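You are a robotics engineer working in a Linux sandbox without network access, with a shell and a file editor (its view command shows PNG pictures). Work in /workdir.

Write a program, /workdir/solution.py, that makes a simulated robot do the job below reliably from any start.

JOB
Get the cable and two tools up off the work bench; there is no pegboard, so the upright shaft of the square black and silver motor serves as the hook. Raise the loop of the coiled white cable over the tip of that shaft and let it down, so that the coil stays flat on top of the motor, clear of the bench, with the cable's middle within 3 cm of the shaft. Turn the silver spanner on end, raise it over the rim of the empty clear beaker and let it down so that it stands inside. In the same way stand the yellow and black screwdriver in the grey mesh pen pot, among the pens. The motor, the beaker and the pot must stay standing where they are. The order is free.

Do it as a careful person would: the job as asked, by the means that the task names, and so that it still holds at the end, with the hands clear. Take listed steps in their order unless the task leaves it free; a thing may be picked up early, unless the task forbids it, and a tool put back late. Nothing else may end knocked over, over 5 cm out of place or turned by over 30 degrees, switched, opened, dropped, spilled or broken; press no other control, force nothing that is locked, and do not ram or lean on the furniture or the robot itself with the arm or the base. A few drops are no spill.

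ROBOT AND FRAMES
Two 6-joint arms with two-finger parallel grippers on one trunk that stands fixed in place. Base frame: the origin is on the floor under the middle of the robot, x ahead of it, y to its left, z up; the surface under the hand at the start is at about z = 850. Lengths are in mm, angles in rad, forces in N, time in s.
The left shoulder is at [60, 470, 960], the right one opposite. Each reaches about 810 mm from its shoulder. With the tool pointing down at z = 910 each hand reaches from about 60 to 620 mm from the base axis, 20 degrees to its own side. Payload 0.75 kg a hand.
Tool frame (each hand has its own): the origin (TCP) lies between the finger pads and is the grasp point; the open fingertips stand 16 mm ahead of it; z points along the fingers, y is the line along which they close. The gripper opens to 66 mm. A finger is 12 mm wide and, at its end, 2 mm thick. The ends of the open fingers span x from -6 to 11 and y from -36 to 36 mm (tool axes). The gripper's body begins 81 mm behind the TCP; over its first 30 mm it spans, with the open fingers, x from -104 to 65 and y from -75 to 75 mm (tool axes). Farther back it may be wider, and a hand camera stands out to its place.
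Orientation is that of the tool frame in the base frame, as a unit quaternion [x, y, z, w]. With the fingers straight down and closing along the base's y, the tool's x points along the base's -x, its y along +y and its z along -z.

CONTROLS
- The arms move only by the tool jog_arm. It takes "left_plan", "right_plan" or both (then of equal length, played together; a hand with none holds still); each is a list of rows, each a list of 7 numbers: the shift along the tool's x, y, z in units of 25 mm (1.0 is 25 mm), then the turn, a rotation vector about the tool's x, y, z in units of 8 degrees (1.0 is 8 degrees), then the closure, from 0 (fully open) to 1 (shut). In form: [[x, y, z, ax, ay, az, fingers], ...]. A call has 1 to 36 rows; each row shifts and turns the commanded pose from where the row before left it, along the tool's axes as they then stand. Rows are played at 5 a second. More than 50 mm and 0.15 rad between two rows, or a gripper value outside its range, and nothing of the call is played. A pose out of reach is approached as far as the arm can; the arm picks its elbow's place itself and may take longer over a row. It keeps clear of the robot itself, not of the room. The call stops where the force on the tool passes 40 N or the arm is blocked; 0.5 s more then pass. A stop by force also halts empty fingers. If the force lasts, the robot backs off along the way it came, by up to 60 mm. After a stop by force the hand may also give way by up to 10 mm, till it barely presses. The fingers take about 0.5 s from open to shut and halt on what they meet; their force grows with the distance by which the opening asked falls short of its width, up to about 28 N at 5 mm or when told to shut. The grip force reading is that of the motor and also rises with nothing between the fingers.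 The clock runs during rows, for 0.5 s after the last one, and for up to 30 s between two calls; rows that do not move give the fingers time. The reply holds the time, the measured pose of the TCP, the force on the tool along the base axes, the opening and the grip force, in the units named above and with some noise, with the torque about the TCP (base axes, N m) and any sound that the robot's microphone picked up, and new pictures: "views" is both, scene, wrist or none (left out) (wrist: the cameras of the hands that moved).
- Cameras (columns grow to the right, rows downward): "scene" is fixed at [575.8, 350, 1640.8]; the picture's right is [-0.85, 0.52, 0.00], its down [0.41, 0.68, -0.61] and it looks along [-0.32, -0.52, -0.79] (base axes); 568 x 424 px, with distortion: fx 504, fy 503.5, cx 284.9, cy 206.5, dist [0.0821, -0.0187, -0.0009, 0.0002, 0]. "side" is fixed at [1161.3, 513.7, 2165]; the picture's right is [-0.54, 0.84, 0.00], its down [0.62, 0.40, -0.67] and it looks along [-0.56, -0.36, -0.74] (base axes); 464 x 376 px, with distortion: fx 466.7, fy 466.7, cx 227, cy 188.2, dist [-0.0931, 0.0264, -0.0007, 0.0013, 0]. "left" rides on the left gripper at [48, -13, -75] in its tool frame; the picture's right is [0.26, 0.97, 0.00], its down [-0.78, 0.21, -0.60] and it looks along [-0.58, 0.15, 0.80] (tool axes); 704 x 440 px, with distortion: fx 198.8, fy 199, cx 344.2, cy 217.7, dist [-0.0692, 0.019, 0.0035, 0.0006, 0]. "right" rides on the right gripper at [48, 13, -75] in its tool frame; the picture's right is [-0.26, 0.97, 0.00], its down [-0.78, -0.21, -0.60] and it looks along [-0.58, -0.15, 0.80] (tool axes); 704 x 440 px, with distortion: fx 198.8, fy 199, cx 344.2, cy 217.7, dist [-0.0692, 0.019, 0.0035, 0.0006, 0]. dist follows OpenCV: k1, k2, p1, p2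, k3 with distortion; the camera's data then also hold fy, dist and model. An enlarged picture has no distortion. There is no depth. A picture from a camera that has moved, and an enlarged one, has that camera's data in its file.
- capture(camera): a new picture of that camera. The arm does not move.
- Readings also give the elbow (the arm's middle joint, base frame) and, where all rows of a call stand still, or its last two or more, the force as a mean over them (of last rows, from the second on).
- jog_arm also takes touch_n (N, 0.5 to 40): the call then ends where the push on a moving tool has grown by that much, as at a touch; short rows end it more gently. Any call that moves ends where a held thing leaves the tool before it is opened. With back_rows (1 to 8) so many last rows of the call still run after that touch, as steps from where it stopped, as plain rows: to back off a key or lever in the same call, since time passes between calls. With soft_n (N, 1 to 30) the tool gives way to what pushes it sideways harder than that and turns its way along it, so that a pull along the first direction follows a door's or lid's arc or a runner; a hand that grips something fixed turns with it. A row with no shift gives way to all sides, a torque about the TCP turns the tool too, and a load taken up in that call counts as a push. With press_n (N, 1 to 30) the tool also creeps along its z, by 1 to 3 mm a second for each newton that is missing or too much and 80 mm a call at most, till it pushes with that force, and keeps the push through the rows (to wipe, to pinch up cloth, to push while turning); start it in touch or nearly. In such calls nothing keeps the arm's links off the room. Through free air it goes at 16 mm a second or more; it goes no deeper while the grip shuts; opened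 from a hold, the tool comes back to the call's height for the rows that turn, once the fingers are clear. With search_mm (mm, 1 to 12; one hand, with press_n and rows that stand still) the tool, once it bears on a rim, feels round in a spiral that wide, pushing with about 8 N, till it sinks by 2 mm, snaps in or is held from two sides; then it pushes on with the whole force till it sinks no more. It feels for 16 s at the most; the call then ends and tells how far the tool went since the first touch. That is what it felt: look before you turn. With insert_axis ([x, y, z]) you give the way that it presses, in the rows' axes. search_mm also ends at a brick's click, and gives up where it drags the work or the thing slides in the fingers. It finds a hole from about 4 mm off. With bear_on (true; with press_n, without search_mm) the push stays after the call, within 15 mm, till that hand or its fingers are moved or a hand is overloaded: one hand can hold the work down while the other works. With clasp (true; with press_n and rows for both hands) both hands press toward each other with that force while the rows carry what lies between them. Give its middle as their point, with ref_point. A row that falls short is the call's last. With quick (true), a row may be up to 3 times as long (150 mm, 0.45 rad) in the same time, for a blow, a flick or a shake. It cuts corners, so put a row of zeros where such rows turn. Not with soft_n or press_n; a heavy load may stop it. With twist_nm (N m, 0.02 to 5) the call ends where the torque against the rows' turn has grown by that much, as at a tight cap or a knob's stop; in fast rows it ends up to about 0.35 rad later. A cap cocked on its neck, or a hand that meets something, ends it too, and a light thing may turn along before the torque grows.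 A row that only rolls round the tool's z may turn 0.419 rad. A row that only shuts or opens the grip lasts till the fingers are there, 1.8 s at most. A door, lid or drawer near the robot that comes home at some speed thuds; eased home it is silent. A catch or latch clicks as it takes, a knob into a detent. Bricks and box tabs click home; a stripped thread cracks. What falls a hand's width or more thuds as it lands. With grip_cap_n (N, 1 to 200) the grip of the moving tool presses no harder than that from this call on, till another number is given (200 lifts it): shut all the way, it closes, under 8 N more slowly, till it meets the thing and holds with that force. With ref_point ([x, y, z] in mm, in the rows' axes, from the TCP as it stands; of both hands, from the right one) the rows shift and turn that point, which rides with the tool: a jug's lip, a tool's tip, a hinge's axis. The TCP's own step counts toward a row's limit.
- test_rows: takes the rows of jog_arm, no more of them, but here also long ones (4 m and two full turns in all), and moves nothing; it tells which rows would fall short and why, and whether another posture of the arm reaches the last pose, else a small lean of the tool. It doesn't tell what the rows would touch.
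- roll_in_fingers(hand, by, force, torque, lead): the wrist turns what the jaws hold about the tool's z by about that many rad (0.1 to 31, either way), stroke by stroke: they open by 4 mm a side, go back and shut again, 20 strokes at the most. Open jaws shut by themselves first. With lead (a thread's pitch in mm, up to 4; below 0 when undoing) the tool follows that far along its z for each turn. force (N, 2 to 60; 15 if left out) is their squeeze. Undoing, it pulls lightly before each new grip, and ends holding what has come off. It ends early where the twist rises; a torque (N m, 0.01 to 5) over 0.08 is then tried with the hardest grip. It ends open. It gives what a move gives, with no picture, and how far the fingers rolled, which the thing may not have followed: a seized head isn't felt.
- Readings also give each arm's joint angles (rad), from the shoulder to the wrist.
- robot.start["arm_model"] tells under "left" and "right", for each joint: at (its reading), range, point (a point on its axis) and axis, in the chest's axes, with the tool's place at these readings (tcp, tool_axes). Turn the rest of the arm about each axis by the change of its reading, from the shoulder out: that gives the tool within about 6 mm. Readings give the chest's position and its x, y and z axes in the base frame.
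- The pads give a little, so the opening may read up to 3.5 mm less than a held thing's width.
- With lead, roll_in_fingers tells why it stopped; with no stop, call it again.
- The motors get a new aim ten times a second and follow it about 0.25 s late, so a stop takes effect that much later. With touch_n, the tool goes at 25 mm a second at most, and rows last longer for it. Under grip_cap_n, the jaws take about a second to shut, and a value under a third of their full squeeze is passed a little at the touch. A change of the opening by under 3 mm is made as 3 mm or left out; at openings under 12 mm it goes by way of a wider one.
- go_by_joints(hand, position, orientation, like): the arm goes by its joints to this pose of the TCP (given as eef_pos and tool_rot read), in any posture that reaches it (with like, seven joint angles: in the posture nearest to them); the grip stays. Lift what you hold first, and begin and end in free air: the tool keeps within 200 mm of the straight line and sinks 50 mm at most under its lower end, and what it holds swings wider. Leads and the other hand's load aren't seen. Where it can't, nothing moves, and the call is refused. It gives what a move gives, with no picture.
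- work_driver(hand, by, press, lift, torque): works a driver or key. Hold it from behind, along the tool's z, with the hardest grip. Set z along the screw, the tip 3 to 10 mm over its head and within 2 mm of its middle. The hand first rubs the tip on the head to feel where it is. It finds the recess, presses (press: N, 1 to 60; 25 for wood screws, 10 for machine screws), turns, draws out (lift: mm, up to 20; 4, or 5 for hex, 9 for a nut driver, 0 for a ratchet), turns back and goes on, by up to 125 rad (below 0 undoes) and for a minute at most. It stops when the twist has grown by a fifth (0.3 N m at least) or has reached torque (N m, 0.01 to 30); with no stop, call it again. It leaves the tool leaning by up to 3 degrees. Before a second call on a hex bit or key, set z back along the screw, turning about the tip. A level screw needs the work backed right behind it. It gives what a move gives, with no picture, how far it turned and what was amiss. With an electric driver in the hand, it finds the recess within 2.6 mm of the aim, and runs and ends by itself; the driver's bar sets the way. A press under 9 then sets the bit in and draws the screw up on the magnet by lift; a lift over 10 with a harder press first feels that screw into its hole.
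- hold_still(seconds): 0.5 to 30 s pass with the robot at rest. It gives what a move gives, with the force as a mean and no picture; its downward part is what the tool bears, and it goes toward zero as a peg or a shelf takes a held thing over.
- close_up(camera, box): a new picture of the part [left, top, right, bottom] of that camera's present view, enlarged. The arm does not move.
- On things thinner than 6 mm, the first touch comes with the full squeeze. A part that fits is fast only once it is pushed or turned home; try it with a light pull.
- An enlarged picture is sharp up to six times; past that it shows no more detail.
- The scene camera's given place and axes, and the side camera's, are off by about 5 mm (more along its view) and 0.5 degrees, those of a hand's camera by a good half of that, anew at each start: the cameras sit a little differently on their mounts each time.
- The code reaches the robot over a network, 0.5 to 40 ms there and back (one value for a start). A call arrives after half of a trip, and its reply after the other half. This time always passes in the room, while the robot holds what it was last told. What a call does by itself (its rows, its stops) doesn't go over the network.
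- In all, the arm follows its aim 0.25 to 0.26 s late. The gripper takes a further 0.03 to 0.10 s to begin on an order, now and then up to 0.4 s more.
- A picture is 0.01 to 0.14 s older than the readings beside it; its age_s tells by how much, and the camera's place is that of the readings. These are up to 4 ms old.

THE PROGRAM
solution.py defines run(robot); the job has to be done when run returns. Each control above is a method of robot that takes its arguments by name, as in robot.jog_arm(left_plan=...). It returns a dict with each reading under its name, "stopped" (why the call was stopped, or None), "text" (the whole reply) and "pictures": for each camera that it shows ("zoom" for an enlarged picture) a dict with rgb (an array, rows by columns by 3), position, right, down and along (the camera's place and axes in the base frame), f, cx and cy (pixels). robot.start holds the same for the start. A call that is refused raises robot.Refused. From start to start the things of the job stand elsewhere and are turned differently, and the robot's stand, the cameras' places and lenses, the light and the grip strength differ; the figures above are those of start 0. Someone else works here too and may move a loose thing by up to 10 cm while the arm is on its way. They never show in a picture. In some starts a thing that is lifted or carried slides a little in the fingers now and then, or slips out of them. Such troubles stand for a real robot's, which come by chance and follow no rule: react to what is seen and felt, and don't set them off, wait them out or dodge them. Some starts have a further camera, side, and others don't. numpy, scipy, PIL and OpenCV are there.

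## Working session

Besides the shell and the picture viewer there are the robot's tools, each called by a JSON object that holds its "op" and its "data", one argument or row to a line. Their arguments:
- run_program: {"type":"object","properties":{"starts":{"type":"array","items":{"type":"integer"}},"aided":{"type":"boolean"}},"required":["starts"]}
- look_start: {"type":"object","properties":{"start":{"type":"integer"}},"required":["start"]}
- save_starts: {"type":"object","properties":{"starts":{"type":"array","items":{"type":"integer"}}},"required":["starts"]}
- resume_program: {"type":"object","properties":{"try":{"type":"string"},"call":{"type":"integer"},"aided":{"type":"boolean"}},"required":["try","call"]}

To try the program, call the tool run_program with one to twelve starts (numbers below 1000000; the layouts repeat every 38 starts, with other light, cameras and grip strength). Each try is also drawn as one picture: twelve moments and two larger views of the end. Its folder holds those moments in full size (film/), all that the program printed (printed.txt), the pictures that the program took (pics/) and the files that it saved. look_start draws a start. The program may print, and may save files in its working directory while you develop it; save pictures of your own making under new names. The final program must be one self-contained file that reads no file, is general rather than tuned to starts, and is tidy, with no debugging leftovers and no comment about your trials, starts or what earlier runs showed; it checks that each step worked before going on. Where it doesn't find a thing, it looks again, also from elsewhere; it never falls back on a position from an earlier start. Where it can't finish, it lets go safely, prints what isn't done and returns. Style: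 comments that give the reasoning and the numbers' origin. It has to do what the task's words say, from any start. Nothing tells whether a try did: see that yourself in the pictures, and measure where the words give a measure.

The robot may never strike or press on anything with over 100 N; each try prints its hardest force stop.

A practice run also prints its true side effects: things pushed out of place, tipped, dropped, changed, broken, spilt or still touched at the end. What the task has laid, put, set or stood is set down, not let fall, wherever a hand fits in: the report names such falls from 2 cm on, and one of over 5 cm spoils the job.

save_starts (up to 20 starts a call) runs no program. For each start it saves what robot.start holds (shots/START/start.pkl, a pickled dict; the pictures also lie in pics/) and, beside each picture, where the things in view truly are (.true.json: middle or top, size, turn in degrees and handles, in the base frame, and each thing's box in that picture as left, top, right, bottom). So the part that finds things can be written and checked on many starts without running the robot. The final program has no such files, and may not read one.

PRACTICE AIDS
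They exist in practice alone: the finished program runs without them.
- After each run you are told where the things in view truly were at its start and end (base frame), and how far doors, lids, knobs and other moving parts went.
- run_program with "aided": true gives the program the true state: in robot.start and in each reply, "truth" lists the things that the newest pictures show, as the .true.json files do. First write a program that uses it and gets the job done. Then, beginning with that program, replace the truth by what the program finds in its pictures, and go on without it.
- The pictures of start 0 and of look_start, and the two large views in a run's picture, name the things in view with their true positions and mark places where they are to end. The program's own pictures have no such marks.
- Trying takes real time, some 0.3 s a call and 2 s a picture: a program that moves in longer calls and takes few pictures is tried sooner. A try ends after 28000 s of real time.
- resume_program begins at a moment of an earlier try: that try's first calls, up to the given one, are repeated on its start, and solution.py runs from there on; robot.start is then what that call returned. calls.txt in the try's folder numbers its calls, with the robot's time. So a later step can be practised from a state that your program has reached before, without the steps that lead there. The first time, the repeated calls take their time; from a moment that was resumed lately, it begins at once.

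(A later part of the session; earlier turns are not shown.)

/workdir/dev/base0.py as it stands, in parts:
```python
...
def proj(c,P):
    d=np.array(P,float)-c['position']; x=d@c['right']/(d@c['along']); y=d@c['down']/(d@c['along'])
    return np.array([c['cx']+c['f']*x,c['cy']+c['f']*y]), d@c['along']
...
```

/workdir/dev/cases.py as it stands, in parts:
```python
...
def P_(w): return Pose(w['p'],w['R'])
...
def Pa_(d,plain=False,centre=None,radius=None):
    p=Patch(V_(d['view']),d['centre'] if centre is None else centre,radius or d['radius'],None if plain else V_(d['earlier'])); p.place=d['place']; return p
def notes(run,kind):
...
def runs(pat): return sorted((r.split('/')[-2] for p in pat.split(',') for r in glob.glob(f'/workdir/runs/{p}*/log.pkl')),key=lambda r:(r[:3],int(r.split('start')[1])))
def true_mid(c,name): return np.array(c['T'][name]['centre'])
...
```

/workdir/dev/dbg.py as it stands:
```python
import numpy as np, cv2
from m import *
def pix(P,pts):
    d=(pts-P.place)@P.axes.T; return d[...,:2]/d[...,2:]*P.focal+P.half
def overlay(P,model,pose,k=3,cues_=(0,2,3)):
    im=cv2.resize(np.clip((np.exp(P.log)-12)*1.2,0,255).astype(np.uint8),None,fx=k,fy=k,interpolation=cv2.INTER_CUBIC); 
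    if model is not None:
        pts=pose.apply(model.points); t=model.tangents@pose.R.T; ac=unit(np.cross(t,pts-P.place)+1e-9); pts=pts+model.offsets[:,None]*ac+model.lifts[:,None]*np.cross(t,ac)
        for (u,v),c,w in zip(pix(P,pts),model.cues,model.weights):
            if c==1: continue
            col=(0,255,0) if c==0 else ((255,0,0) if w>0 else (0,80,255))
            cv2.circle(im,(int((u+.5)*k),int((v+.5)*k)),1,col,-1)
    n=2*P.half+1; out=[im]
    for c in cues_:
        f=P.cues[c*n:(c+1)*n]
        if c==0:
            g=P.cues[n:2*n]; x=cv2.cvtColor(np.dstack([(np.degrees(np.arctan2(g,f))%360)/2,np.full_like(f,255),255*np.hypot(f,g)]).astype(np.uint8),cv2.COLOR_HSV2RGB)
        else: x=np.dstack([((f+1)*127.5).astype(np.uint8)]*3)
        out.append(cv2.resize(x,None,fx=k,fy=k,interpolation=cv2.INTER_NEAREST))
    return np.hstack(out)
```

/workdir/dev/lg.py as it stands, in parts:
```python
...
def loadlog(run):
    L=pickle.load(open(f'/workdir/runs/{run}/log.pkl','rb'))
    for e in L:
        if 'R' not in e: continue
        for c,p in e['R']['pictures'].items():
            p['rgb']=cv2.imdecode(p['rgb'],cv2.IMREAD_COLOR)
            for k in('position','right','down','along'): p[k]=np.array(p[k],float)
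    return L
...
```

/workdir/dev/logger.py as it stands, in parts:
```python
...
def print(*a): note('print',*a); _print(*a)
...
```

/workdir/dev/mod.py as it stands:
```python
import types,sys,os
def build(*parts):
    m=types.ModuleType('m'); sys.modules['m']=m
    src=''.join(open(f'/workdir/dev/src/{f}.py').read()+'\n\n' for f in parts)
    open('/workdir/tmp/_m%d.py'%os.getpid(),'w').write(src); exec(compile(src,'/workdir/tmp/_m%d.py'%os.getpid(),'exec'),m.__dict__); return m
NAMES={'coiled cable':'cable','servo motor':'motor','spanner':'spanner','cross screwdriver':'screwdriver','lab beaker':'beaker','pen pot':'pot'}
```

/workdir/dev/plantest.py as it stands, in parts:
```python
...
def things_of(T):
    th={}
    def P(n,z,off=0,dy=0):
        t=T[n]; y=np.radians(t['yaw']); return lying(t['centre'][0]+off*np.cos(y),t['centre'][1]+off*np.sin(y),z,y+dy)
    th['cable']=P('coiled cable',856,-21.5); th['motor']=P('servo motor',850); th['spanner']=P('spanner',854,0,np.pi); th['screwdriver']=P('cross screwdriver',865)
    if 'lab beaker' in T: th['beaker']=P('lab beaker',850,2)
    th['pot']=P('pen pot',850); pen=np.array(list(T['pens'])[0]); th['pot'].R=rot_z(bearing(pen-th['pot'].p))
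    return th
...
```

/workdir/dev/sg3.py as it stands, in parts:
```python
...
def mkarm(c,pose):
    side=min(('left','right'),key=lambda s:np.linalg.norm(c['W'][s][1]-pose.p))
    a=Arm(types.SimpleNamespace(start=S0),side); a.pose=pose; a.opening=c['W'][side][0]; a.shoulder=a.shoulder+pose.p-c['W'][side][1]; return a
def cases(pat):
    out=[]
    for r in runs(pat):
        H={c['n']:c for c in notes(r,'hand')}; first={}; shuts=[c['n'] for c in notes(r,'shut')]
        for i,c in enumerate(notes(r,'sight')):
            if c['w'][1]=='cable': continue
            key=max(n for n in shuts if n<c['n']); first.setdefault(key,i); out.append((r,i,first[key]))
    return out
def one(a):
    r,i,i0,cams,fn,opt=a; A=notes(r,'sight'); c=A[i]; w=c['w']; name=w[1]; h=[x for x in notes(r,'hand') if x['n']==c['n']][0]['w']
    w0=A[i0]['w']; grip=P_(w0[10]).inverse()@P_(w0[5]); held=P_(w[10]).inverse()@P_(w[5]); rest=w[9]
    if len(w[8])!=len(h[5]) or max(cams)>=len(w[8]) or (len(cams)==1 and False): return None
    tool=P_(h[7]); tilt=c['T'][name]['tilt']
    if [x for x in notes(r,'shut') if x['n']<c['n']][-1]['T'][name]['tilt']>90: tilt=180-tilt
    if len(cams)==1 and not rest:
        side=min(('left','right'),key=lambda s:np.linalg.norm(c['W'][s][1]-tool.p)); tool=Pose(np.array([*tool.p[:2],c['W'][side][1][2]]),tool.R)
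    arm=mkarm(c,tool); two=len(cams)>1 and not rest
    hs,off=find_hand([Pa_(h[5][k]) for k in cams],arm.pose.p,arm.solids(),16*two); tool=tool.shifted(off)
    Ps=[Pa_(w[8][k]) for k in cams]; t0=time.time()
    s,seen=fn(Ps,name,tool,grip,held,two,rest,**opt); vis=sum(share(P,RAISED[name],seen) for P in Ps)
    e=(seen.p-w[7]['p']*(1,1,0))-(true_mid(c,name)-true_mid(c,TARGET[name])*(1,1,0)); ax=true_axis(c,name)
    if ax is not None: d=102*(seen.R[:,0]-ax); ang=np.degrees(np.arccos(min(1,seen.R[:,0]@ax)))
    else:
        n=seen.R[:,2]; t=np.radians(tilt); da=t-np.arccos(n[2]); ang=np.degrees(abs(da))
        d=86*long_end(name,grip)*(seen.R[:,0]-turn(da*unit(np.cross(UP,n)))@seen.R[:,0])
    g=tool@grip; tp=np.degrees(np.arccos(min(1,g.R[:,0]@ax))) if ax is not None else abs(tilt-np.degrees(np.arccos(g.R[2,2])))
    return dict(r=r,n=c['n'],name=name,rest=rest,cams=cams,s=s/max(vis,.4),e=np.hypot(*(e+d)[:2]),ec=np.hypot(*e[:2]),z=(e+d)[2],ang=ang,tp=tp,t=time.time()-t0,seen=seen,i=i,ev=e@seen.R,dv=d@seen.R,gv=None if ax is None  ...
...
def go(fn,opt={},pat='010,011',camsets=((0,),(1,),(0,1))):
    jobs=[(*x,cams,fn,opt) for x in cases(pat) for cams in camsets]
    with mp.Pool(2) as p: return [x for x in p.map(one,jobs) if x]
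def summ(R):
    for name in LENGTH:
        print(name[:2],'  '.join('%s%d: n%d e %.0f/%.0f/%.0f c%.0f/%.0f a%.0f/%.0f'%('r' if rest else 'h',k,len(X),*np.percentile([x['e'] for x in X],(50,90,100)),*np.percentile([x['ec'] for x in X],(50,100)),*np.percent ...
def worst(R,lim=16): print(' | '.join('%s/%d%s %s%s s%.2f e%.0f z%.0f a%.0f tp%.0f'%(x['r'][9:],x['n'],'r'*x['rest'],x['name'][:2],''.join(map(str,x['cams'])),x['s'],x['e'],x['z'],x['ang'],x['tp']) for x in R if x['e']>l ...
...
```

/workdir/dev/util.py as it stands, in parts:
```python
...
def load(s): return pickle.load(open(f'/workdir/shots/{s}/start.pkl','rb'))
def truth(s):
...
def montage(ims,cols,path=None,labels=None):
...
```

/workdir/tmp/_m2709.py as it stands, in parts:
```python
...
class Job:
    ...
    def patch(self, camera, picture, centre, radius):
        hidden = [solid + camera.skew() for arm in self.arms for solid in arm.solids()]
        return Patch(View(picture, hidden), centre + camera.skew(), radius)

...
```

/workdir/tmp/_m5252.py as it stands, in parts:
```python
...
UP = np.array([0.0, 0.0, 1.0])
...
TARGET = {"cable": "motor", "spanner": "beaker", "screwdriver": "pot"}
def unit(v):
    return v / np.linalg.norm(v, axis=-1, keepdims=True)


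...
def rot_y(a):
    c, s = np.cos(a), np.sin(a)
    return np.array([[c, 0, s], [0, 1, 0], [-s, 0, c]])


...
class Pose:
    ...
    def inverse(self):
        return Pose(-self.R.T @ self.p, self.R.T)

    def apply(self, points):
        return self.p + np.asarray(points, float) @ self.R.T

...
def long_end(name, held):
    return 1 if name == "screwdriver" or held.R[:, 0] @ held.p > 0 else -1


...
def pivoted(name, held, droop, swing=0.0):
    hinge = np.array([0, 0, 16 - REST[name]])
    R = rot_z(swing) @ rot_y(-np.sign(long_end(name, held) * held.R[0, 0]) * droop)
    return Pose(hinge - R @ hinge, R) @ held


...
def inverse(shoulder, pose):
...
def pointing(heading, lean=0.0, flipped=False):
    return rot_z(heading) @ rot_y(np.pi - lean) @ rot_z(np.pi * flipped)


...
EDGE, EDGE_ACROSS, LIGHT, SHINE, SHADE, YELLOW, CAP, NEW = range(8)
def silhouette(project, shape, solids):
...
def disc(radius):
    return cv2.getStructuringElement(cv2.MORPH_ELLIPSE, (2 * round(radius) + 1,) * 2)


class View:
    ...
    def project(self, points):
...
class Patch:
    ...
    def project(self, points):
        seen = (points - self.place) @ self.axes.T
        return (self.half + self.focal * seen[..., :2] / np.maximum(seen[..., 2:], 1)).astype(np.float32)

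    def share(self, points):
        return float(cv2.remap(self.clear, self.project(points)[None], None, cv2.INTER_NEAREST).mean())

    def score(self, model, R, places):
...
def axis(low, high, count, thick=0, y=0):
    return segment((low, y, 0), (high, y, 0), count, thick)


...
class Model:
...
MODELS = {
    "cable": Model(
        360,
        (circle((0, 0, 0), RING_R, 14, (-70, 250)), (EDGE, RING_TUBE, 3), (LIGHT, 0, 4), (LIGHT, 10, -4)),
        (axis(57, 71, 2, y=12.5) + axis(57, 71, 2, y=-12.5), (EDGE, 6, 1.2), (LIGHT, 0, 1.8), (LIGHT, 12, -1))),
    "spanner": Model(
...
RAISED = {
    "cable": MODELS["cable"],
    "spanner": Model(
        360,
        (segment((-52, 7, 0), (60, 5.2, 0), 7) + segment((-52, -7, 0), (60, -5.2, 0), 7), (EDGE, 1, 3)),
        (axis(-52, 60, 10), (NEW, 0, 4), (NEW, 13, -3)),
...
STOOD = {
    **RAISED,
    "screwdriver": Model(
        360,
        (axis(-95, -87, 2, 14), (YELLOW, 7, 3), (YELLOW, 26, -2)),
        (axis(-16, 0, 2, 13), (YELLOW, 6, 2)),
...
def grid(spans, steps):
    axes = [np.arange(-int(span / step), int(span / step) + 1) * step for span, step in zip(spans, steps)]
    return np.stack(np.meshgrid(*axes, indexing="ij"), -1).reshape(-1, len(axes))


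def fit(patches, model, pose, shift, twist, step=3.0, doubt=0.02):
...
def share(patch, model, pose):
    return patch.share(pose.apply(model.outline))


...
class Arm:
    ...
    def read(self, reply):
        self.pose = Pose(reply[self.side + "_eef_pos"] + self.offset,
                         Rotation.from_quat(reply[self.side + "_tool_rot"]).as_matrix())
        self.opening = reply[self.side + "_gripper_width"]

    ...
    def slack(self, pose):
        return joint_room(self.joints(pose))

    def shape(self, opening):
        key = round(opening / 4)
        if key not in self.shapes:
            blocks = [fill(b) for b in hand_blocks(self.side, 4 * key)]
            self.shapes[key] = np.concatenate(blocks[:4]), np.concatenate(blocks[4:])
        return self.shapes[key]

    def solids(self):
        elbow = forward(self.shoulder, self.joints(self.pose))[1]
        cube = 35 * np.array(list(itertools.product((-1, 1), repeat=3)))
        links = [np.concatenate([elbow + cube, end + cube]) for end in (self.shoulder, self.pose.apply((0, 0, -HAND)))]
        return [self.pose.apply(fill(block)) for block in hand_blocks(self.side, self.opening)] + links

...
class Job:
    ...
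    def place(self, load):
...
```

View /workdir/tmp/a.png

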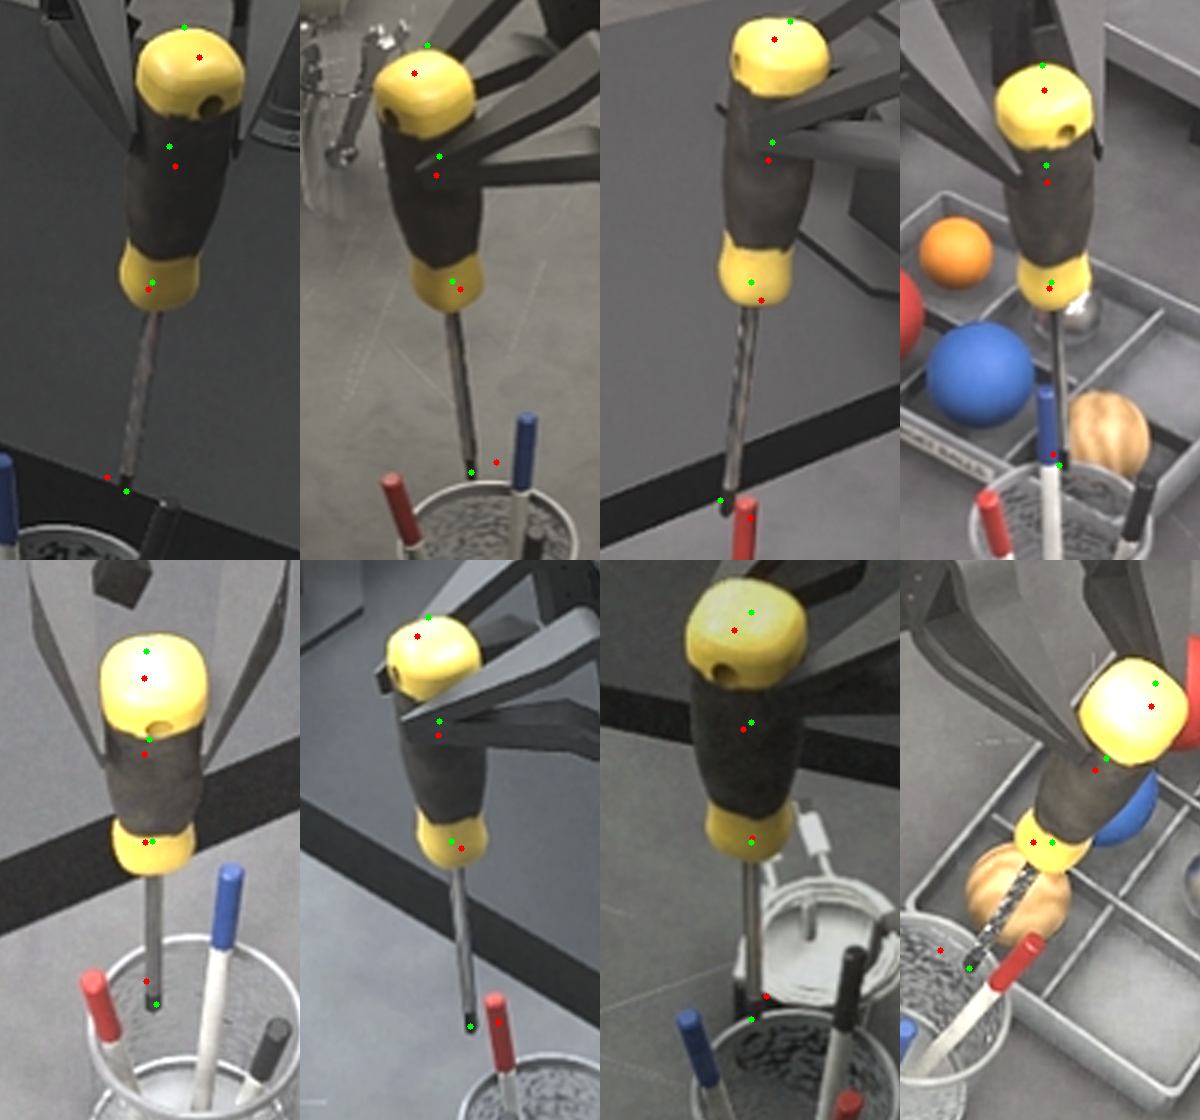

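```bash
cd /workdir/dev; python - <<'E'
s=open('sg3.py').read()
s=s.replace("    if ax is not None: d=102","    if ax is not None: e=e+3.5*seen.R[:,2]; ax=unit(ax-0.078*seen.R[:,2])\n    if ax is not None: d=102")
s=s.replace("rest=w[9]\n","rest=w[9]\n    if name=='screwdriver' and r<'012': grip=grip@Pose(-3.5*UP,rot_y(.078))\n")
open('sg3.py','w').write(s)
E
cat > t1.py <<'E'
from sg3 import *
def fh(patches,name,tool,held,height,pd=.1,ps=.02,dbt=.02,tw=.06,slide=20):
    model, found = RAISED[name], []
    moves = grid((slide, 8, 8), (5, 4, 4))
    away = ((moves / (20, 8, 8)) ** 2)@(ps,.02,.02)
    for droop, swing in itertools.product(np.radians(np.arange(-72, 73, 4)), np.radians([-6, -3, 0, 3, 6])):
        slipped = pivoted(name, held, droop, swing)
        if long_end(name, held) * slipped.R[2, 0] > -0.6:
            pose = tool @ slipped
            places = pose.p + np.outer(moves[:, 0], pose.R[:, 0]) + moves[:, [1, 2, 0]] * (1, 1, 0)
            scores = sum(patch.score(model, pose.R, places) for patch in patches) - away - pd * abs(droop)-pd*abs(swing)
            found.append((scores.max(), Pose(places[scores.argmax()], pose.R)))
    return fit(patches, model, max(found, key=lambda item: item[0])[1], (5, 5, height), (tw,tw,tw),doubt=dbt)
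def new(Ps,name,tool,grip,held,two,rest,rp=None,**o):
    if rest:
        if rp is None: return fit(Ps,RAISED[name],tool@held,(0,0,0),(0,0,0))
        return fh(Ps,name,tool,held,0,**{**o,'pd':rp})
    return fh(Ps,name,tool,grip,6*two,**o)
if __name__=='__main__':
  for o in eval(sys.argv[1]):
    R=go(new,o); print(o); summ(R)
  worst(R)
E
python t1.py "[dict(pd=.1),dict(pd=.4,rp=1.),dict(pd=.25,rp=.5,tw=.03),dict(pd=.25,ps=.06,dbt=.04)]"
```

```text
{'pd': 0.1}
sp h1: n46 e 6/19/28 c6/25 a6/11  h2: n20 e 4/7/9 c4/9 a2/2  r1: n20 e 4/8/9 c4/14 a2/7  r2: n9 e 4/6/7 c4/7 a2/2
sc h1: n32 e 8/16/28 c6/24 a6/8  h2: n16 e 3/6/7 c2/3 a3/5  r1: n24 e 8/18/34 c7/37 a3/4  r2: n12 e 5/15/19 c4/13 a3/4
{'pd': 0.4, 'rp': 1.0}
sp h1: n46 e 6/19/42 c7/27 a5/21  h2: n20 e 4/6/8 c3/8 a2/3  r1: n20 e 6/11/16 c6/13 a3/6  r2: n9 e 4/6/7 c4/7 a3/4
sc h1: n32 e 8/16/28 c6/24 a6/8  h2: n16 e 3/6/7 c2/3 a3/5  r1: n24 e 10/19/34 c6/36 a6/9  r2: n12 e 4/10/12 c3/6 a3/3
{'pd': 0.25, 'rp': 0.5, 'tw': 0.03}
sp h1: n46 e 5/18/27 c5/25 a5/9  h2: n20 e 4/6/7 c3/7 a2/3  r1: n20 e 7/12/17 c7/13 a3/7  r2: n9 e 3/7/7 c2/7 a3/4
sc h1: n32 e 7/16/27 c6/25 a6/8  h2: n16 e 3/6/6 c2/4 a3/5  r1: n24 e 9/22/88 c7/42 a7/28  r2: n12 e 4/14/18 c3/7 a5/8
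{'pd': 0.25, 'ps': 0.06, 'dbt': 0.04}
sp h1: n46 e 6/18/28 c5/28 a6/8  h2: n20 e 3/6/7 c2/7 a2/3  r1: n20 e 4/8/9 c4/14 a2/7  r2: n9 e 4/6/7 c4/7 a2/2
sc h1: n32 e 9/15/28 c6/24 a6/8  h2: n16 e 3/6/6 c2/4 a3/5  r1: n24 e 8/18/34 c7/37 a3/4  r2: n12 e 5/15/19 c4/13 a3/4
4/145r sc0 s0.14 e34 z-1 a4 tp5 | 4/145r sc1 s0.10 e19 z-1 a4 tp5 | 4/145r sc01 s0.19 e19 z-1 a4 tp5 | 26/89 sp0 s0.88 e28 z20 a0 tp7 | 26/92 sp0 s0.90 e20 z9 a0 tp7 | 26/92 sp1 s0.83 e20 z20 a4 tp7 | 26/133 sc0 s0.75 e28 z29 a3 tp4 | 32/120 sp0 s0.82 e16 z16 a1 tp3 | 32/152 sp0 s0.62 e27 z1 a8 tp1 | 32/203 sc0 s0.77 e19 z24 a1 tp3 | 32/212r sc0 s-0.02 e31 z-1 a2 tp4 | 34/136r sc1 s0.00 e17 z-1 a3 tp3 | 36/91 sp0 s0.69 e26 z-14 a5 tp2
```

```bash
cd /workdir/dev; cat > t2.py <<'E'
from sg3 import *
def cyl(pose,a,b,r): return pose.apply([(x,r*np.cos(t),r*np.sin(t)) for x in (a,b) for t in np.arange(8)*np.pi/4])
def fhand(patches,tcp,near,far,height,doubt=.05,fr=9):
    moves = grid((48, 48, height), (2, 2, 4))
    scores = -doubt * ((moves / (48, 48, 20)) ** 2).sum(1)
    for patch in patches:
        hand, whole = (silhouette(patch.project, patch.clear.shape, part) for part in (near, near+far))
        fringe = cv2.dilate(hand, disc(fr)) > whole
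        template = (hand / max(hand.sum(), 1) - fringe / max(fringe.sum(), 1)).astype(np.float32)
        new = np.split(patch.cues, 8)[NEW] - patch.clear / 2
        match = cv2.matchTemplate(np.pad(new, 80), template, cv2.TM_CCORR)
        scores += cv2.remap(match, 80 + patch.project(tcp + moves)[None] - patch.project(tcp), None, cv2.INTER_LINEAR)[0]
    return scores.max() / len(patches), moves[scores.argmax()]
YM=Model(360,(axis(-95, -87, 2, 14), (YELLOW, 7, 3), (YELLOW, 26, -2)),(axis(-16, 0, 2, 13), (YELLOW, 6, 2),(YELLOW, 21, -1)),(axis(-70, -34, 3, 15), (YELLOW, 0, -1)))
ims=[]
for r,i,_ in cases('011'):
    c=notes(r,'sight')[i]; w=c['w']; name=w[1]
    if not w[9] or name!='screwdriver': continue
    h=[x for x in notes(r,'hand') if x['n']==c['n']][0]['w']; tool=P_(h[7]); held=P_(w[10]).inverse()@P_(w[5]); arm=mkarm(c,tool); S=arm.solids(); pose=tool@held
    true=true_mid(c,name)-true_mid(c,'pot')*(1,1,0)-3.5*pose.R[:,2]; E=lambda p:'%2.0f'%np.hypot(*(p-w[7]['p']*(1,1,0)-true)[:2])
    out=[r[9:],'none',E(pose.p),'z%.0f'%(pose.p-true)[2]]
    for cams in ((0,),(1,),(0,1)):
        Ps=[Pa_(h[5][k]) for k in cams]; out.append('|')
        s,o=fhand(Ps,tool.p,S[:5],S[5:],0); out+=[E(pose.p+o)]
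        s,o=fhand(Ps,tool.p,S[:5]+[cyl(pose,-100,2,15)],S[5:],0); out+=[E(pose.p+o)]
        s,o=fhand(Ps,tool.p,S[:4]+[cyl(pose,-100,2,15)],S[4:],0,.15); out+=[E(pose.p+o)]
        s,p=fit(Ps,STOOD[name],pose,(30,30,0),(0,0,0)); out+=['%.2f'%(s/len(Ps)),E(p.p)]
        s,p=fit(Ps,YM,pose,(30,30,0),(0,0,0)); out+=['%.2f'%(s/len(Ps)),E(p.p)]
    print(*out)
E
python t2.py
```

```text
2 none  2 z-1 |  2  4  2 0.85  8 1.00  6 |  1  1  3 0.77  5 0.88  4 |  2  2  2 0.73  4 0.80  4
4 none  6 z0 | 37 11 12 0.81 14 1.00 12 | 13 15 11 0.62 15 0.75 14 | 13 13 11 0.67 18 0.81 14
5 none  2 z0 |  6  4  6 0.78  6 0.90  5 |  5  7 10 0.77  4 0.98  5 |  7  4  7 0.74  4 0.88  4
10 none  3 z-1 |  2  2 15 0.76  5 0.92  2 | 11  9  9 0.72  6 0.83  7 |  5  3  7 0.70  2 0.81  2
12 none  4 z-1 |  9  9  6 0.83 13 0.99 15 | 11  7  4 0.77  7 0.87  5 |  4  2  2 0.68  3 0.81  7
14 none  2 z-1 | 10  5  3 0.88  8 1.00  8 |  4  3  5 0.80  2 0.94  4 |  3  3  3 0.77  2 0.85  6
22 none  2 z-1 |  6  5  2 0.84  5 0.96  5 |  1  1  2 0.84  7 0.99  7 |  3  1  1 0.76  6 0.90  6
26 none  6 z-1 |  2  2  8 0.78  6 0.97  7 |  7  7  7 0.83 11 0.92 11 |  2  2  4 0.68  6 0.71  6
31 none  2 z1 |  4  2  2 0.82  7 0.98  7 | 11  8  9 0.76  5 0.91  5 |  2  3  4 0.70  4 0.88  5
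32 none  5 z-1 | 32  4  5 0.84  6 1.00  6 |  5  5  1 0.82  9 0.97 10 |  3  3  2 0.73  4 0.85  7
34 none  7 z-1 |  9 11 15 0.76  6 0.95  5 | 12  7  7 0.64  5 0.65  6 | 11  7  7 0.66  4 0.75  4
36 none  9 z-1 |  8  6  4 0.86  8 0.97  9 |  6  6  4 0.79  6 0.99  6 |  6  6  2 0.80  6 0.96  9
```

```bash
cd /workdir/dev; python lg.py 011_start32 150 175 l | cut -c1-170 | head -70; ls ../runs/011_start32 ../runs/011_start32/film
```

```text
150 t258 r 2  d15 c1.00 [ 385.5 -256.8 1139.1] w 13.4 F [ -1.7  -0.3 -10.4] 
151 close_up scene [113, 165, 288, 397]
152 close_up side [284, 107, 464, 345]
     # hand spanner 0.55 [2 0 0] 1 [P] False <394 -279 1139 az3 el-71>  TRUE [ 414 -285 1111] 168
     # locate beaker scene True 0.71 1.00 <380 -273 850 az0 el0>  TRUE [ 389 -268  897] -79
     # locate beaker side True 0.00 0.00 <397 -284 850 az0 el0>  TRUE [ 389 -268  897] -79
     # locate beaker scene False 0.71 1.00 <380 -273 850 az0 el0>  TRUE [ 389 -268  897] -79
     # locate beaker side False 0.00 0.00 <388 -274 850 az0 el0>  TRUE [ 389 -268  897] -79
     # locate beaker scene False 0.71 1.00 <380 -274 850 az0 el0>  TRUE [ 389 -268  897] -79
     # locate beaker side False 0.00 0.00 <389 -275 850 az0 el0>  TRUE [ 389 -268  897] -79
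     # sight spanner 0.70 1.00 1 <413 -291 1071 az151 el-82> <410 -289 1080 az153 el-72> <392 -283 850 az0 el0> [P] False <396 -279 1139 az3 el-71>  TRUE [ 414 -285 1111]
     # print Setback: the hand cannot bring it there. 
153 t260 r 5  d51 c1.00 [ 385.8 -256.8 1187.7] w 13.4 F [ -1.1   0.9 -10. ] 
154 t268 r 36  d109 c1.00 [ 299.7 -249.2 1070.3] w 13.2 F [-3.4 -4.4 -8.1] 
155 t272 r 17  d91 c1.00 [ 283.9 -175.8 1011.5] w 13.2 F [ -7.8 -10.9  -4.4] 
156 t273 r 2  d16 c1.00 [ 287.8 -170.3  996.2] w 13.2 F [ -9.6 -13.6  -5.7] 
157 t275 r 8  d93 c1.00 [ 311.8 -175.3  911.3] w 13.2 F [0.7 3.4 5.7] 
158 t276 r 1  d8 c1.00 [ 309.6 -181.5  905.1] w 13.2 F [2.7 4.5 4.4] 
159 t280 r 16 P d0 c1.00 [ 309.7 -181.6  887. ] w 13.2 F [2.1 2.5 6.4] 
160 t283 r 16 P d0 c1.00 [ 310.2 -181.3  873.1] w 13.2 F [2.2 2.5 6.4] 
161 t285 r 8 P d0 c1.00 [ 310.1 -181.4  867.6] w 13.2 F [ 2.   3.3 10.9] 
162 t287 r 6 P d0 c1.00 [ 310.  -181.4  867.6] w 13.2 F [2.  1.1 8.1] 
163 t288 r 3  d0 c0.36 [ 310.  -181.6  866.5] w 42.2 F [-0.2 -0.1  4.4] 
164 t291 r 12  d143 c0.36 [ 307.6 -184.4  990.4] w 42.2 F [ 0.1 -0.5 -9.7] 
165 t294 r 10  d215 c0.36 [ 193.3 -298.9 1142.4] w 42.2 F [ 5.9 10.3  8.5] 
166 t295 r 2  d13 c0.36 [ 189.5 -301.3 1132.3] w 42.2 F [5.9 6.1 8.3] 
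167 close_up scene [194, 201, 360, 358]
     # in place cable scene 0.71 True <400 -116 926 az-110 el0> [ 395.5 -125.6  850. ] P <-3 -30 12 az-44 el-11>  TRUE [ 399 -131  927] -111
168 capture scene
169 capture side
     # locate pot scene True 0.62 1.00 <407 4 850 az66 el0>  TRUE [417   9 899] 2
     # locate pot side True 0.69 1.00 <415 4 850 az62 el0>  TRUE [417   9 899] 2
     # locate pot scene False 0.63 1.00 <407 4 850 az65 el0>  TRUE [417   9 899] 2
     # locate pot side False 0.69 1.00 <415 4 850 az62 el0>  TRUE [417   9 899] 2
     # locate pot scene False 0.63 1.00 <407 4 850 az65 el0>  TRUE [417   9 899] 2
     # locate pot side False 0.69 1.00 <415 4 850 az62 el0>  TRUE [417   9 899] 2
     # locate pot scene False 0.62 1.00 <407 3 850 az63 el0>  TRUE [417   9 899] 2
     # locate pot side False 0.69 1.00 <414 4 850 az62 el0>  TRUE [417   9 899] 2
     # locate pot scene False 0.62 1.00 <407 3 850 az63 el0>  TRUE [417   9 899] 2
     # locate pot side False 0.69 1.00 <414 4 850 az62 el0>  TRUE [417   9 899] 2
     # locate screwdriver scene True 0.90 1.00 <299 188 865 az177 el0>  TRUE [304 196 865] 176
     # locate screwdriver side True 0.94 1.00 <307 189 865 az176 el0>  TRUE [304 196 865] 176
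     # locate screwdriver scene False 0.91 1.00 <299 188 865 az177 el0>  TRUE [304 196 865] 176
     # locate screwdriver side False 0.94 1.00 <307 189 865 az176 el0>  TRUE [304 196 865] 176
     # locate screwdriver scene False 0.90 1.00 <299 188 865 az177 el0>  TRUE [304 196 865] 176
     # locate screwdriver side False 0.94 1.00 <307 189 865 az176 el0>  TRUE [304 196 865] 176
     # locate screwdriver scene False 0.90 1.00 <299 188 865 az176 el0>  TRUE [304 196 865] 176
     # locate screwdriver side False 0.94 1.00 <307 189 865 az176 el0>  TRUE [304 196 865] 176
     # locate screwdriver scene False 0.90 1.00 <299 188 865 az177 el0>  TRUE [304 196 865] 176
     # locate screwdriver side False 0.94 1.00 <307 189 865 az176 el0>  TRUE [304 196 865] 176
     # locate spanner scene True 0.65 1.00 <298 -218 854 az-82 el0>  TRUE [ 310 -213  854] 98
     # locate spanner side True 0.59 1.00 <308 -218 854 az-79 el0>  TRUE [ 310 -213  854] 98
     # locate spanner scene False 0.65 1.00 <298 -218 854 az-82 el0>  TRUE [ 310 -213  854] 98
     # locate spanner side False 0.59 1.00 <308 -218 854 az-79 el0>  TRUE [ 310 -213  854] 98
     # locate spanner scene False 0.65 1.00 <298 -218 854 az-82 el0>  TRUE [ 310 -213  854] 98
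     # locate spanner side False 0.59 1.00 <308 -218 854 az-79 el0>  TRUE [ 310 -213  854] 98
     # locate spanner scene False 0.64 1.00 <299 -213 854 az-80 el0>  TRUE [ 310 -213  854] 98
     # locate spanner side False 0.59 1.00 <308 -218 854 az-79 el0>  TRUE [ 310 -213  854] 98
     # locate spanner scene False 0.64 1.00 <299 -213 854 az-80 el0>  TRUE [ 310 -213  854] 98
     # locate spanner side False 0.59 1.00 <308 -218 854 az-79 el0>  TRUE [ 310 -213  854] 98
     # locate beaker scene True 0.60 1.00 <378 -275 850 az0 el0>  TRUE [ 389 -268  897] -79
     # locate beaker side True 0.01 0.05 <396 -280 850 az0 el0>  TRUE [ 389 -268  897] -79
     # locate beaker scene False 0.60 1.00 <379 -275 850 az0 el0>  TRUE [ 389 -268  897] -79
     # locate beaker side False 0.04 0.12 <382 -278 850 az0 el0>  TRUE [ 389 -268  897] -79
     # locate beaker scene False 0.60 1.00 <379 -275 850 az0 el0>  TRUE [ 389 -268  897] -79
     # locate beaker side False 0.04 0.12 <382 -278 850 az0 el0>  TRUE [ 389 -268  897] -79
170 close_up scene [116, 160, 289, 390]
171 close_up side [277, 108, 464, 347]
     # locate beaker scene True 0.70 1.00 <379 -273 850 az0 el0>  TRUE [ 389 -268  897] -79
     # locate beaker side True 0.05 0.12 <384 -277 850 az0 el0>  TRUE [ 389 -268  897] -79
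../runs/011_start32:
calls.txt
film
film.png
log.pkl
pics
printed.txt
solution.py

../runs/011_start32/film:
00_0s.png
01_31s.png
02_60s.png
03_87s.png
04_110s.png
05_135s.png
06_164s.png
07_215s.png
08_272s.png
09_342s.png
10_382s.png
11_390s.png
```

```bash
cd /workdir/dev; python - <<'E'
from lg import *
L=loadlog('011_start32'); ims=[e['R']['pictures'][c]['rgb'] for e in L if e.get('n') in (168,169) for c in e['R']['pictures']]
print([ (e['R']['pictures'][c]['position']) for e in L if e.get('n') in (168,169) for c in e['R']['pictures']])
montage([cv2.resize(i,None,fx=1.5,fy=1.5) for i in ims],2,'../tmp/a.png')
E
```

```text
[array([ 955.7, -420. , 1860.3]), array([-160.5, -383.5, 1635.1])]
```

View /workdir/tmp/a.png

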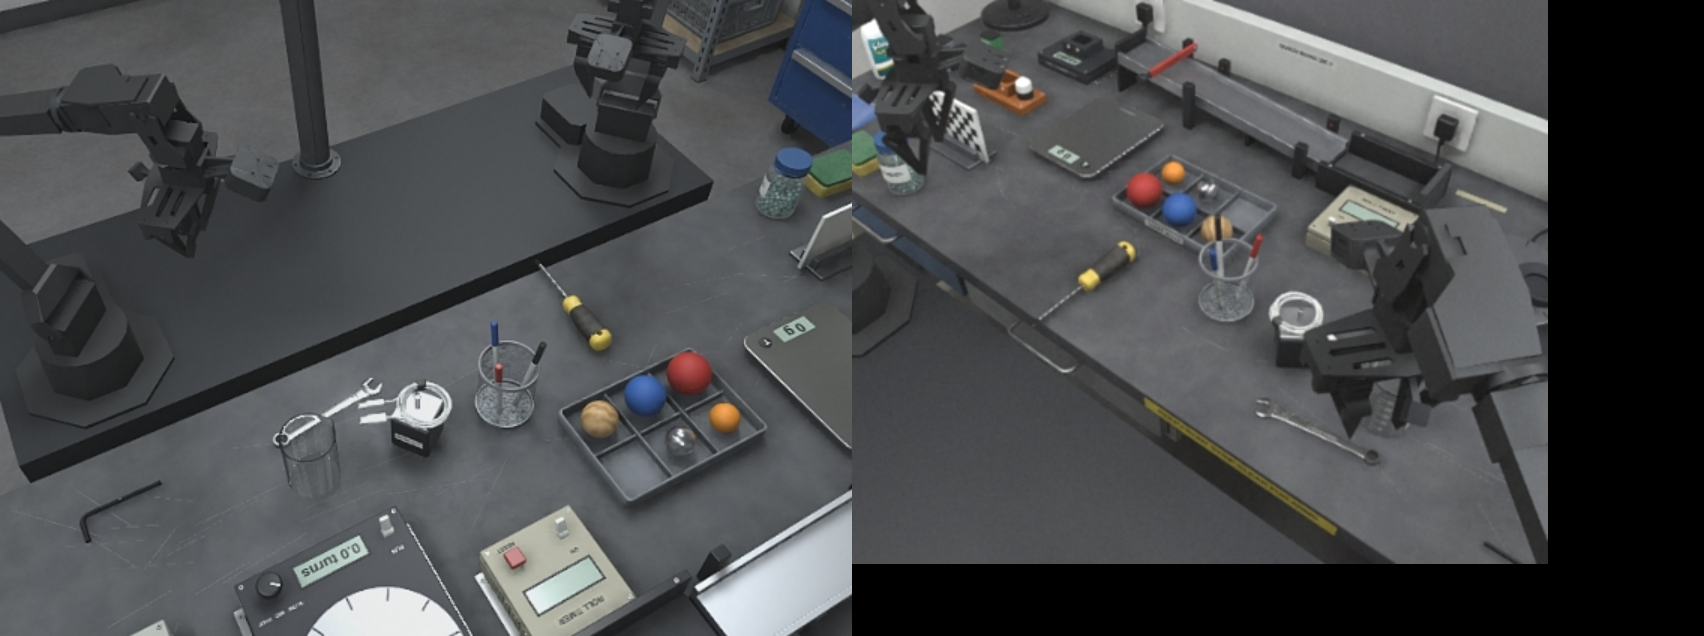

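```bash
cd /workdir/dev; cat > t3.py <<'E'
import sys; sys.argv=['','2','0','cps']
from plantest import *
ST=sorted(int(x) for x in os.listdir('../shots'))
def vis(s,parks):
    S=load(s); J=Job(types.SimpleNamespace(start=S)); th=things_of(truth(s)); out={}
    for k,f in enumerate(parks):
        for a in J.arms: a.pose=f(1 if a.side=='left' else -1); assert a.slack(a.pose)>.08,(k,a.slack(a.pose))
        for c in J.cameras:
            for a in J.arms:
                V=View(S['pictures'][c.name],a.solids()); V0=View(S['pictures'][c.name])
                out[k,c.name,a.side]={n:V0.share(p.apply(MODELS[n].outline))-V.share(p.apply(MODELS[n].outline)) for n,p in th.items()}
    return J,out
P=[lambda s:Pose(np.array([190.,300*s,1130]),pointing(-.9*s)),lambda s:Pose(np.array([60.,240*s,1080]),pointing(-1.57*s)),lambda s:Pose(np.array([-40.,270*s,1080]),pointing(-2.0*s)),lambda s:Pose(np.array([130.,690*s,1130]),pointing(1.25*s))]
for s in ST:
    J,o=vis(s,P); txt=[]
    for k in range(len(P)):
        txt.append(','.join('%s/%s %.1f'%(c[:2],n[:3],v) for (kk,c,a),d in o.items() if kk==k for n,v in d.items() if v>.15))
    if any(txt): print(s,[c.whole.place.round().astype(int).tolist() for c in J.cameras],' | '.join(txt))
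E
python t3.py
```

```text
12 [[816, -396, 1537], [-169, -372, 1696]] si/spa 0.7,si/bea 1.0 | si/cab 1.0,si/mot 0.9,si/spa 1.0 |  | 
18 [[756, -70, 1701], [-208, -579, 1985]] si/mot 1.0,si/spa 1.0 |  |  | 
23 [[914, 357, 1549], [-439, -747, 1749]] si/mot 0.5,si/spa 0.5,si/bea 1.0 | si/cab 1.0,si/mot 1.0,si/spa 0.4,si/bea 1.0,si/pot 0.9 | si/cab 1.0,si/mot 1.0,si/spa 0.4,si/scr 0.2,si/bea 1.0,si/pot 0.2 | si/mot 0.5,si/spa 1.0,si/bea 0.9
32 [[956, -420, 1860], [-160, -384, 1635]] si/mot 0.3,si/bea 0.9 | si/cab 1.0,si/mot 0.7,si/spa 1.0,si/bea 0.6,si/pot 0.3 | si/spa 0.6 | 
33 [[797, 336, 1533], [-285, -464, 1533]] si/mot 0.6 | si/cab 1.0,si/mot 1.0,si/bea 0.8,si/pot 0.4 | si/cab 1.0,si/mot 1.0,si/scr 0.2,si/bea 1.0,si/pot 0.5 | si/spa 0.6,si/bea 0.9
5004 [[698, 212, 1642], [-240, -471, 1459]] si/mot 0.2 | si/cab 0.9,si/mot 1.0,si/scr 0.7,si/bea 0.7,si/pot 1.0 | si/cab 0.9,si/mot 1.0,si/scr 1.0,si/bea 1.0,si/pot 1.0 | si/spa 0.6,si/bea 0.3Traceback (most recent call last):
  File "/workdir/dev/t3.py", line 15, in <module>
    J,o=vis(s,P); txt=[]
        ~~~^^^^^
  File "/workdir/dev/t3.py", line 5, in vis
    S=load(s); J=Job(types.SimpleNamespace(start=S)); th=things_of(truth(s)); out={}
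                                                         ~~~~~~~~~^^^^^^^^^^
  File "/workdir/dev/plantest.py", line 13, in things_of
    th['pot']=P('pen pot',850); pen=np.array(list(T['pens'])[0]); th['pot'].R=rot_z(bearing(pen-th['pot'].p))
              ~^^^^^^^^^^^^^^^
  File "/workdir/dev/plantest.py", line 10, in P
    t=T[n]; y=np.radians(t['yaw']); return lying(t['centre'][0]+off*np.cos(y),t['centre'][1]+off*np.sin(y),z,y+dy)
      ~^^^
KeyError: 'pen pot'
```

```bash
cd /workdir/dev; cat > t4.py <<'E'
from cases import *
rows=[]
for r in runs('009,010,011'):
    D=notes(r,'down'); SH=notes(r,'shut'); seen=set()
    for c in notes(r,'sight'):
        w=c['w']; name=w[1]; sh=[x for x in SH if x['n']<c['n']][-1]
        if sh['n'] in seen or len(w)<11: continue
        seen.add(sh['n']); tool=P_(w[10]); side=min(('left','right'),key=lambda s:np.linalg.norm(c['W'][s][1]-tool.p)); raw=c['W'][side][1]
        pred=w[5]['p'][2]-tool.p[2]+raw[2]; dz=true_mid(c,name)[2]-pred
        pick=sh['w'][3]['p'][2]-sh['W'][side][1][2] if r>'010' else np.nan
        reach=np.hypot(raw[0]-60,raw[1]-(470 if side=='left' else -470))
        rows.append((r,name,dz,pick,reach,tool.R[2,2]))
for name in TARGET:
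    X=np.array([x[2:] for x in rows if x[1]==name]); print(name,'dz mean %.1f sd %.1f'%(X[:,0].mean(),X[:,0].std()),np.sort(X[:,0]).round()); Y=X[~np.isnan(X[:,1])]; print(np.corrcoef(Y.T)[0].round(2)); print(Y[:,:3].T.round())
E
python t4.py
```

```text
cable dz mean 0.0 sd 2.4 [-6. -3. -3. -2. -2. -2. -2. -2. -1. -1. -1. -0. -0.  1.  1.  1.  1.  2.  2.  2.  2.  3.  4.  4.  4.]
[ 1.   0.7  0.1 -0.1]
[[ -2.  -0.  -2.   1.  -6.  -3.  -0.   4.  -2.   1.   2.   1.]
 [ -3.  -2.  -4.  -1.  -2.  -2.  -3.   4.  -0.   2.   2.   1.]
 [600. 550. 455. 524. 501. 606. 635. 625. 672. 491. 537. 518.]]
spanner dz mean -2.5 sd 9.1 [-20. -16. -15. -13. -13. -12. -11.  -8.  -8.  -7.  -6.  -2.  -2.   0.   0.   0.   2.   2.   4.   4.   4.   6.   6.  11.  12.  17.]
[ 1.  -0.5  0.1 -0.2]
[[  6.   0. -12.  17.   4.   0.   2.  -6.   0. -20.  -2.  -7. -13.  11.  12.]
 [  3.   1.  -1.  -2.  -0.   0.  -1.  -0.   1.   2.   1.   0.   2.  -0.  -1.]
 [571. 574. 460. 440. 423. 422. 454. 510. 515. 437. 481. 389. 333. 414. 407.]]
screwdriver dz mean -7.9 sd 5.6 [-25. -20. -16. -12. -12. -12.  -8.  -8.  -8.  -8.  -7.  -6.  -6.  -6.  -6.  -5.  -5.  -4.  -4.  -4.  -3.  -2.  -1.  -0.]
[ 1.  -0.1 -0.2 -0.4]
[[ -8. -12.  -4. -16.  -6.  -4. -12. -20.  -4.  -7.  -6.  -5.]
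 [ -0.  -1.  -0.  -0.  -0.   2.  -0.   1.  -0.  -1.  -1.   1.]
 [569. 732. 437. 513. 532. 462. 538. 534. 467. 599. 699. 502.]]
```

```bash
cd /workdir/dev; python - <<'E'
from lg import *
import glob
for f in sorted(glob.glob('/workdir/runs/*/log.pkl')):
    r=f.split('/')[-2]; last={}; ev=[]
    for e in pickle.load(open(f,'rb')):
        if 'R' not in e: continue
        for t in e['R'].get('truth',[]):
            n=NAMES.get(t['name'])
            if n in('spanner','screwdriver','cable') and 'centre' in t and t['centre'][2]<(880 if n!='cable' else 870) and t['tilt']>12 and last.get(n)!=(t['centre'],t['tilt']):
                last[n]=(t['centre'],t['tilt']); ev.append('%d %s %s y%d t%d'%(e['n'],n[:2],t['centre'],t['yaw'],t['tilt']))
    if ev: print(r,' | '.join(ev[:6]))
E
```

```text
Traceback (most recent call last):
  File "<stdin>", line 5, in <module>
EOFError: Ran out of input
```

```bash
cd /workdir/dev; python - <<'E'
from lg import *
import glob
for f in sorted(glob.glob('/workdir/runs/*/log.pkl')):
    r=f.split('/')[-2]; last={}; ev=[]
    try: L=pickle.load(open(f,'rb'))
    except Exception: continue
    for e in L:
        if 'R' not in e: continue
        for t in e['R'].get('truth',[]):
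            n=NAMES.get(t['name'])
            if n in('spanner','screwdriver','cable') and 'centre' in t and t['centre'][2]<(880 if n!='cable' else 870) and t['tilt']>12 and last.get(n)!=(t['centre'],t['tilt']):
                last[n]=(t['centre'],t['tilt']); ev.append('%d %s %s y%d t%d'%(e['n'],n[:2],t['centre'],t['yaw'],t['tilt']))
    if ev: print(r,' | '.join(ev[:6]))
E
```

```text
006_start2 43 sp [432.0, -176.0, 854.0] y48 t179 | 121 sp [431.0, -175.0, 854.0] y47 t179
008_start1 97 sc [280.0, 141.0, 866.0] y-72 t16
008_start4 59 sp [349.0, -396.0, 854.0] y-123 t179 | 81 sp [347.0, -394.0, 854.0] y-124 t179 | 120 sc [452.0, 159.0, 875.0] y-144 t50 | 153 sc [454.0, 155.0, 875.0] y-145 t27 | 156 sc [454.0, 155.0, 875.0] y-144 t26 | 157 sc [445.0, 159.0, 874.0] y-148 t16
009_start2 168 sc [348.0, 271.0, 879.0] y-133 t14 | 173 sc [347.0, 273.0, 865.0] y-132 t22
009_start34 84 sp [367.0, -534.0, 862.0] y-131 t90
010_start2 15 sp [447.0, -248.0, 862.0] y52 t90 | 23 sp [442.0, -245.0, 863.0] y47 t95 | 24 sp [436.0, -249.0, 878.0] y47 t94 | 25 sp [459.0, -209.0, 862.0] y68 t90 | 34 sp [450.0, -205.0, 863.0] y64 t96 | 35 sp [447.0, -209.0, 879.0] y63 t94
011_start2 60 sp [402.0, -273.0, 854.0] y122 t179 | 83 sp [402.0, -274.0, 854.0] y123 t179 | 96 sp [398.0, -272.0, 879.0] y120 t163 | 97 sp [399.0, -272.0, 864.0] y121 t173 | 98 sp [400.0, -272.0, 854.0] y121 t179
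011_start36 168 sc [280.0, 253.0, 865.0] y127 t22 | 192 sc [280.0, 252.0, 867.0] y128 t22
```

```bash
cd /workdir/dev; python - <<'E'
from lg import *
ims=[];lab=[]
for r,a,b in (('009_start34',84,400),('010_start2',15,34)):
    T=None; k=0; seen={}
    for e in loadlog(r):
        if 'R' not in e: continue
        for t in e['R'].get('truth',[]):
            if t['name']=='spanner' and 'centre' in t: T=t
        if not a<=e['n']<=b: continue
        for c,p in e['R']['pictures'].items():
            key=(c,e['kw'].get('camera')); px=proj(p,np.array([T['centre']]))[0]; d=np.array(T['centre'])-p['position']; 
            if d@p['along']<50 or not(20<px[0]<p['rgb'].shape[1]-20 and 20<px[1]<p['rgb'].shape[0]-20): continue
            seen[key]=seen.get(key,0)+1
            if seen[key]>(3 if c in('left','right') else 1): continue
            h=min(130*p['f']/(d@p['along']),220); s=160/h
            M=np.array([[s,0,160-s*px[0]],[0,s,160-s*px[1]]]); ims.append(cv2.warpAffine(p['rgb'],M,(320,320),flags=cv2.INTER_CUBIC)); lab.append('%s %d %s t%d'%(r,e['n'],c,T['tilt']))
montage(ims,4,'../tmp/a.png',lab)
E
```

```text
(no output)
```

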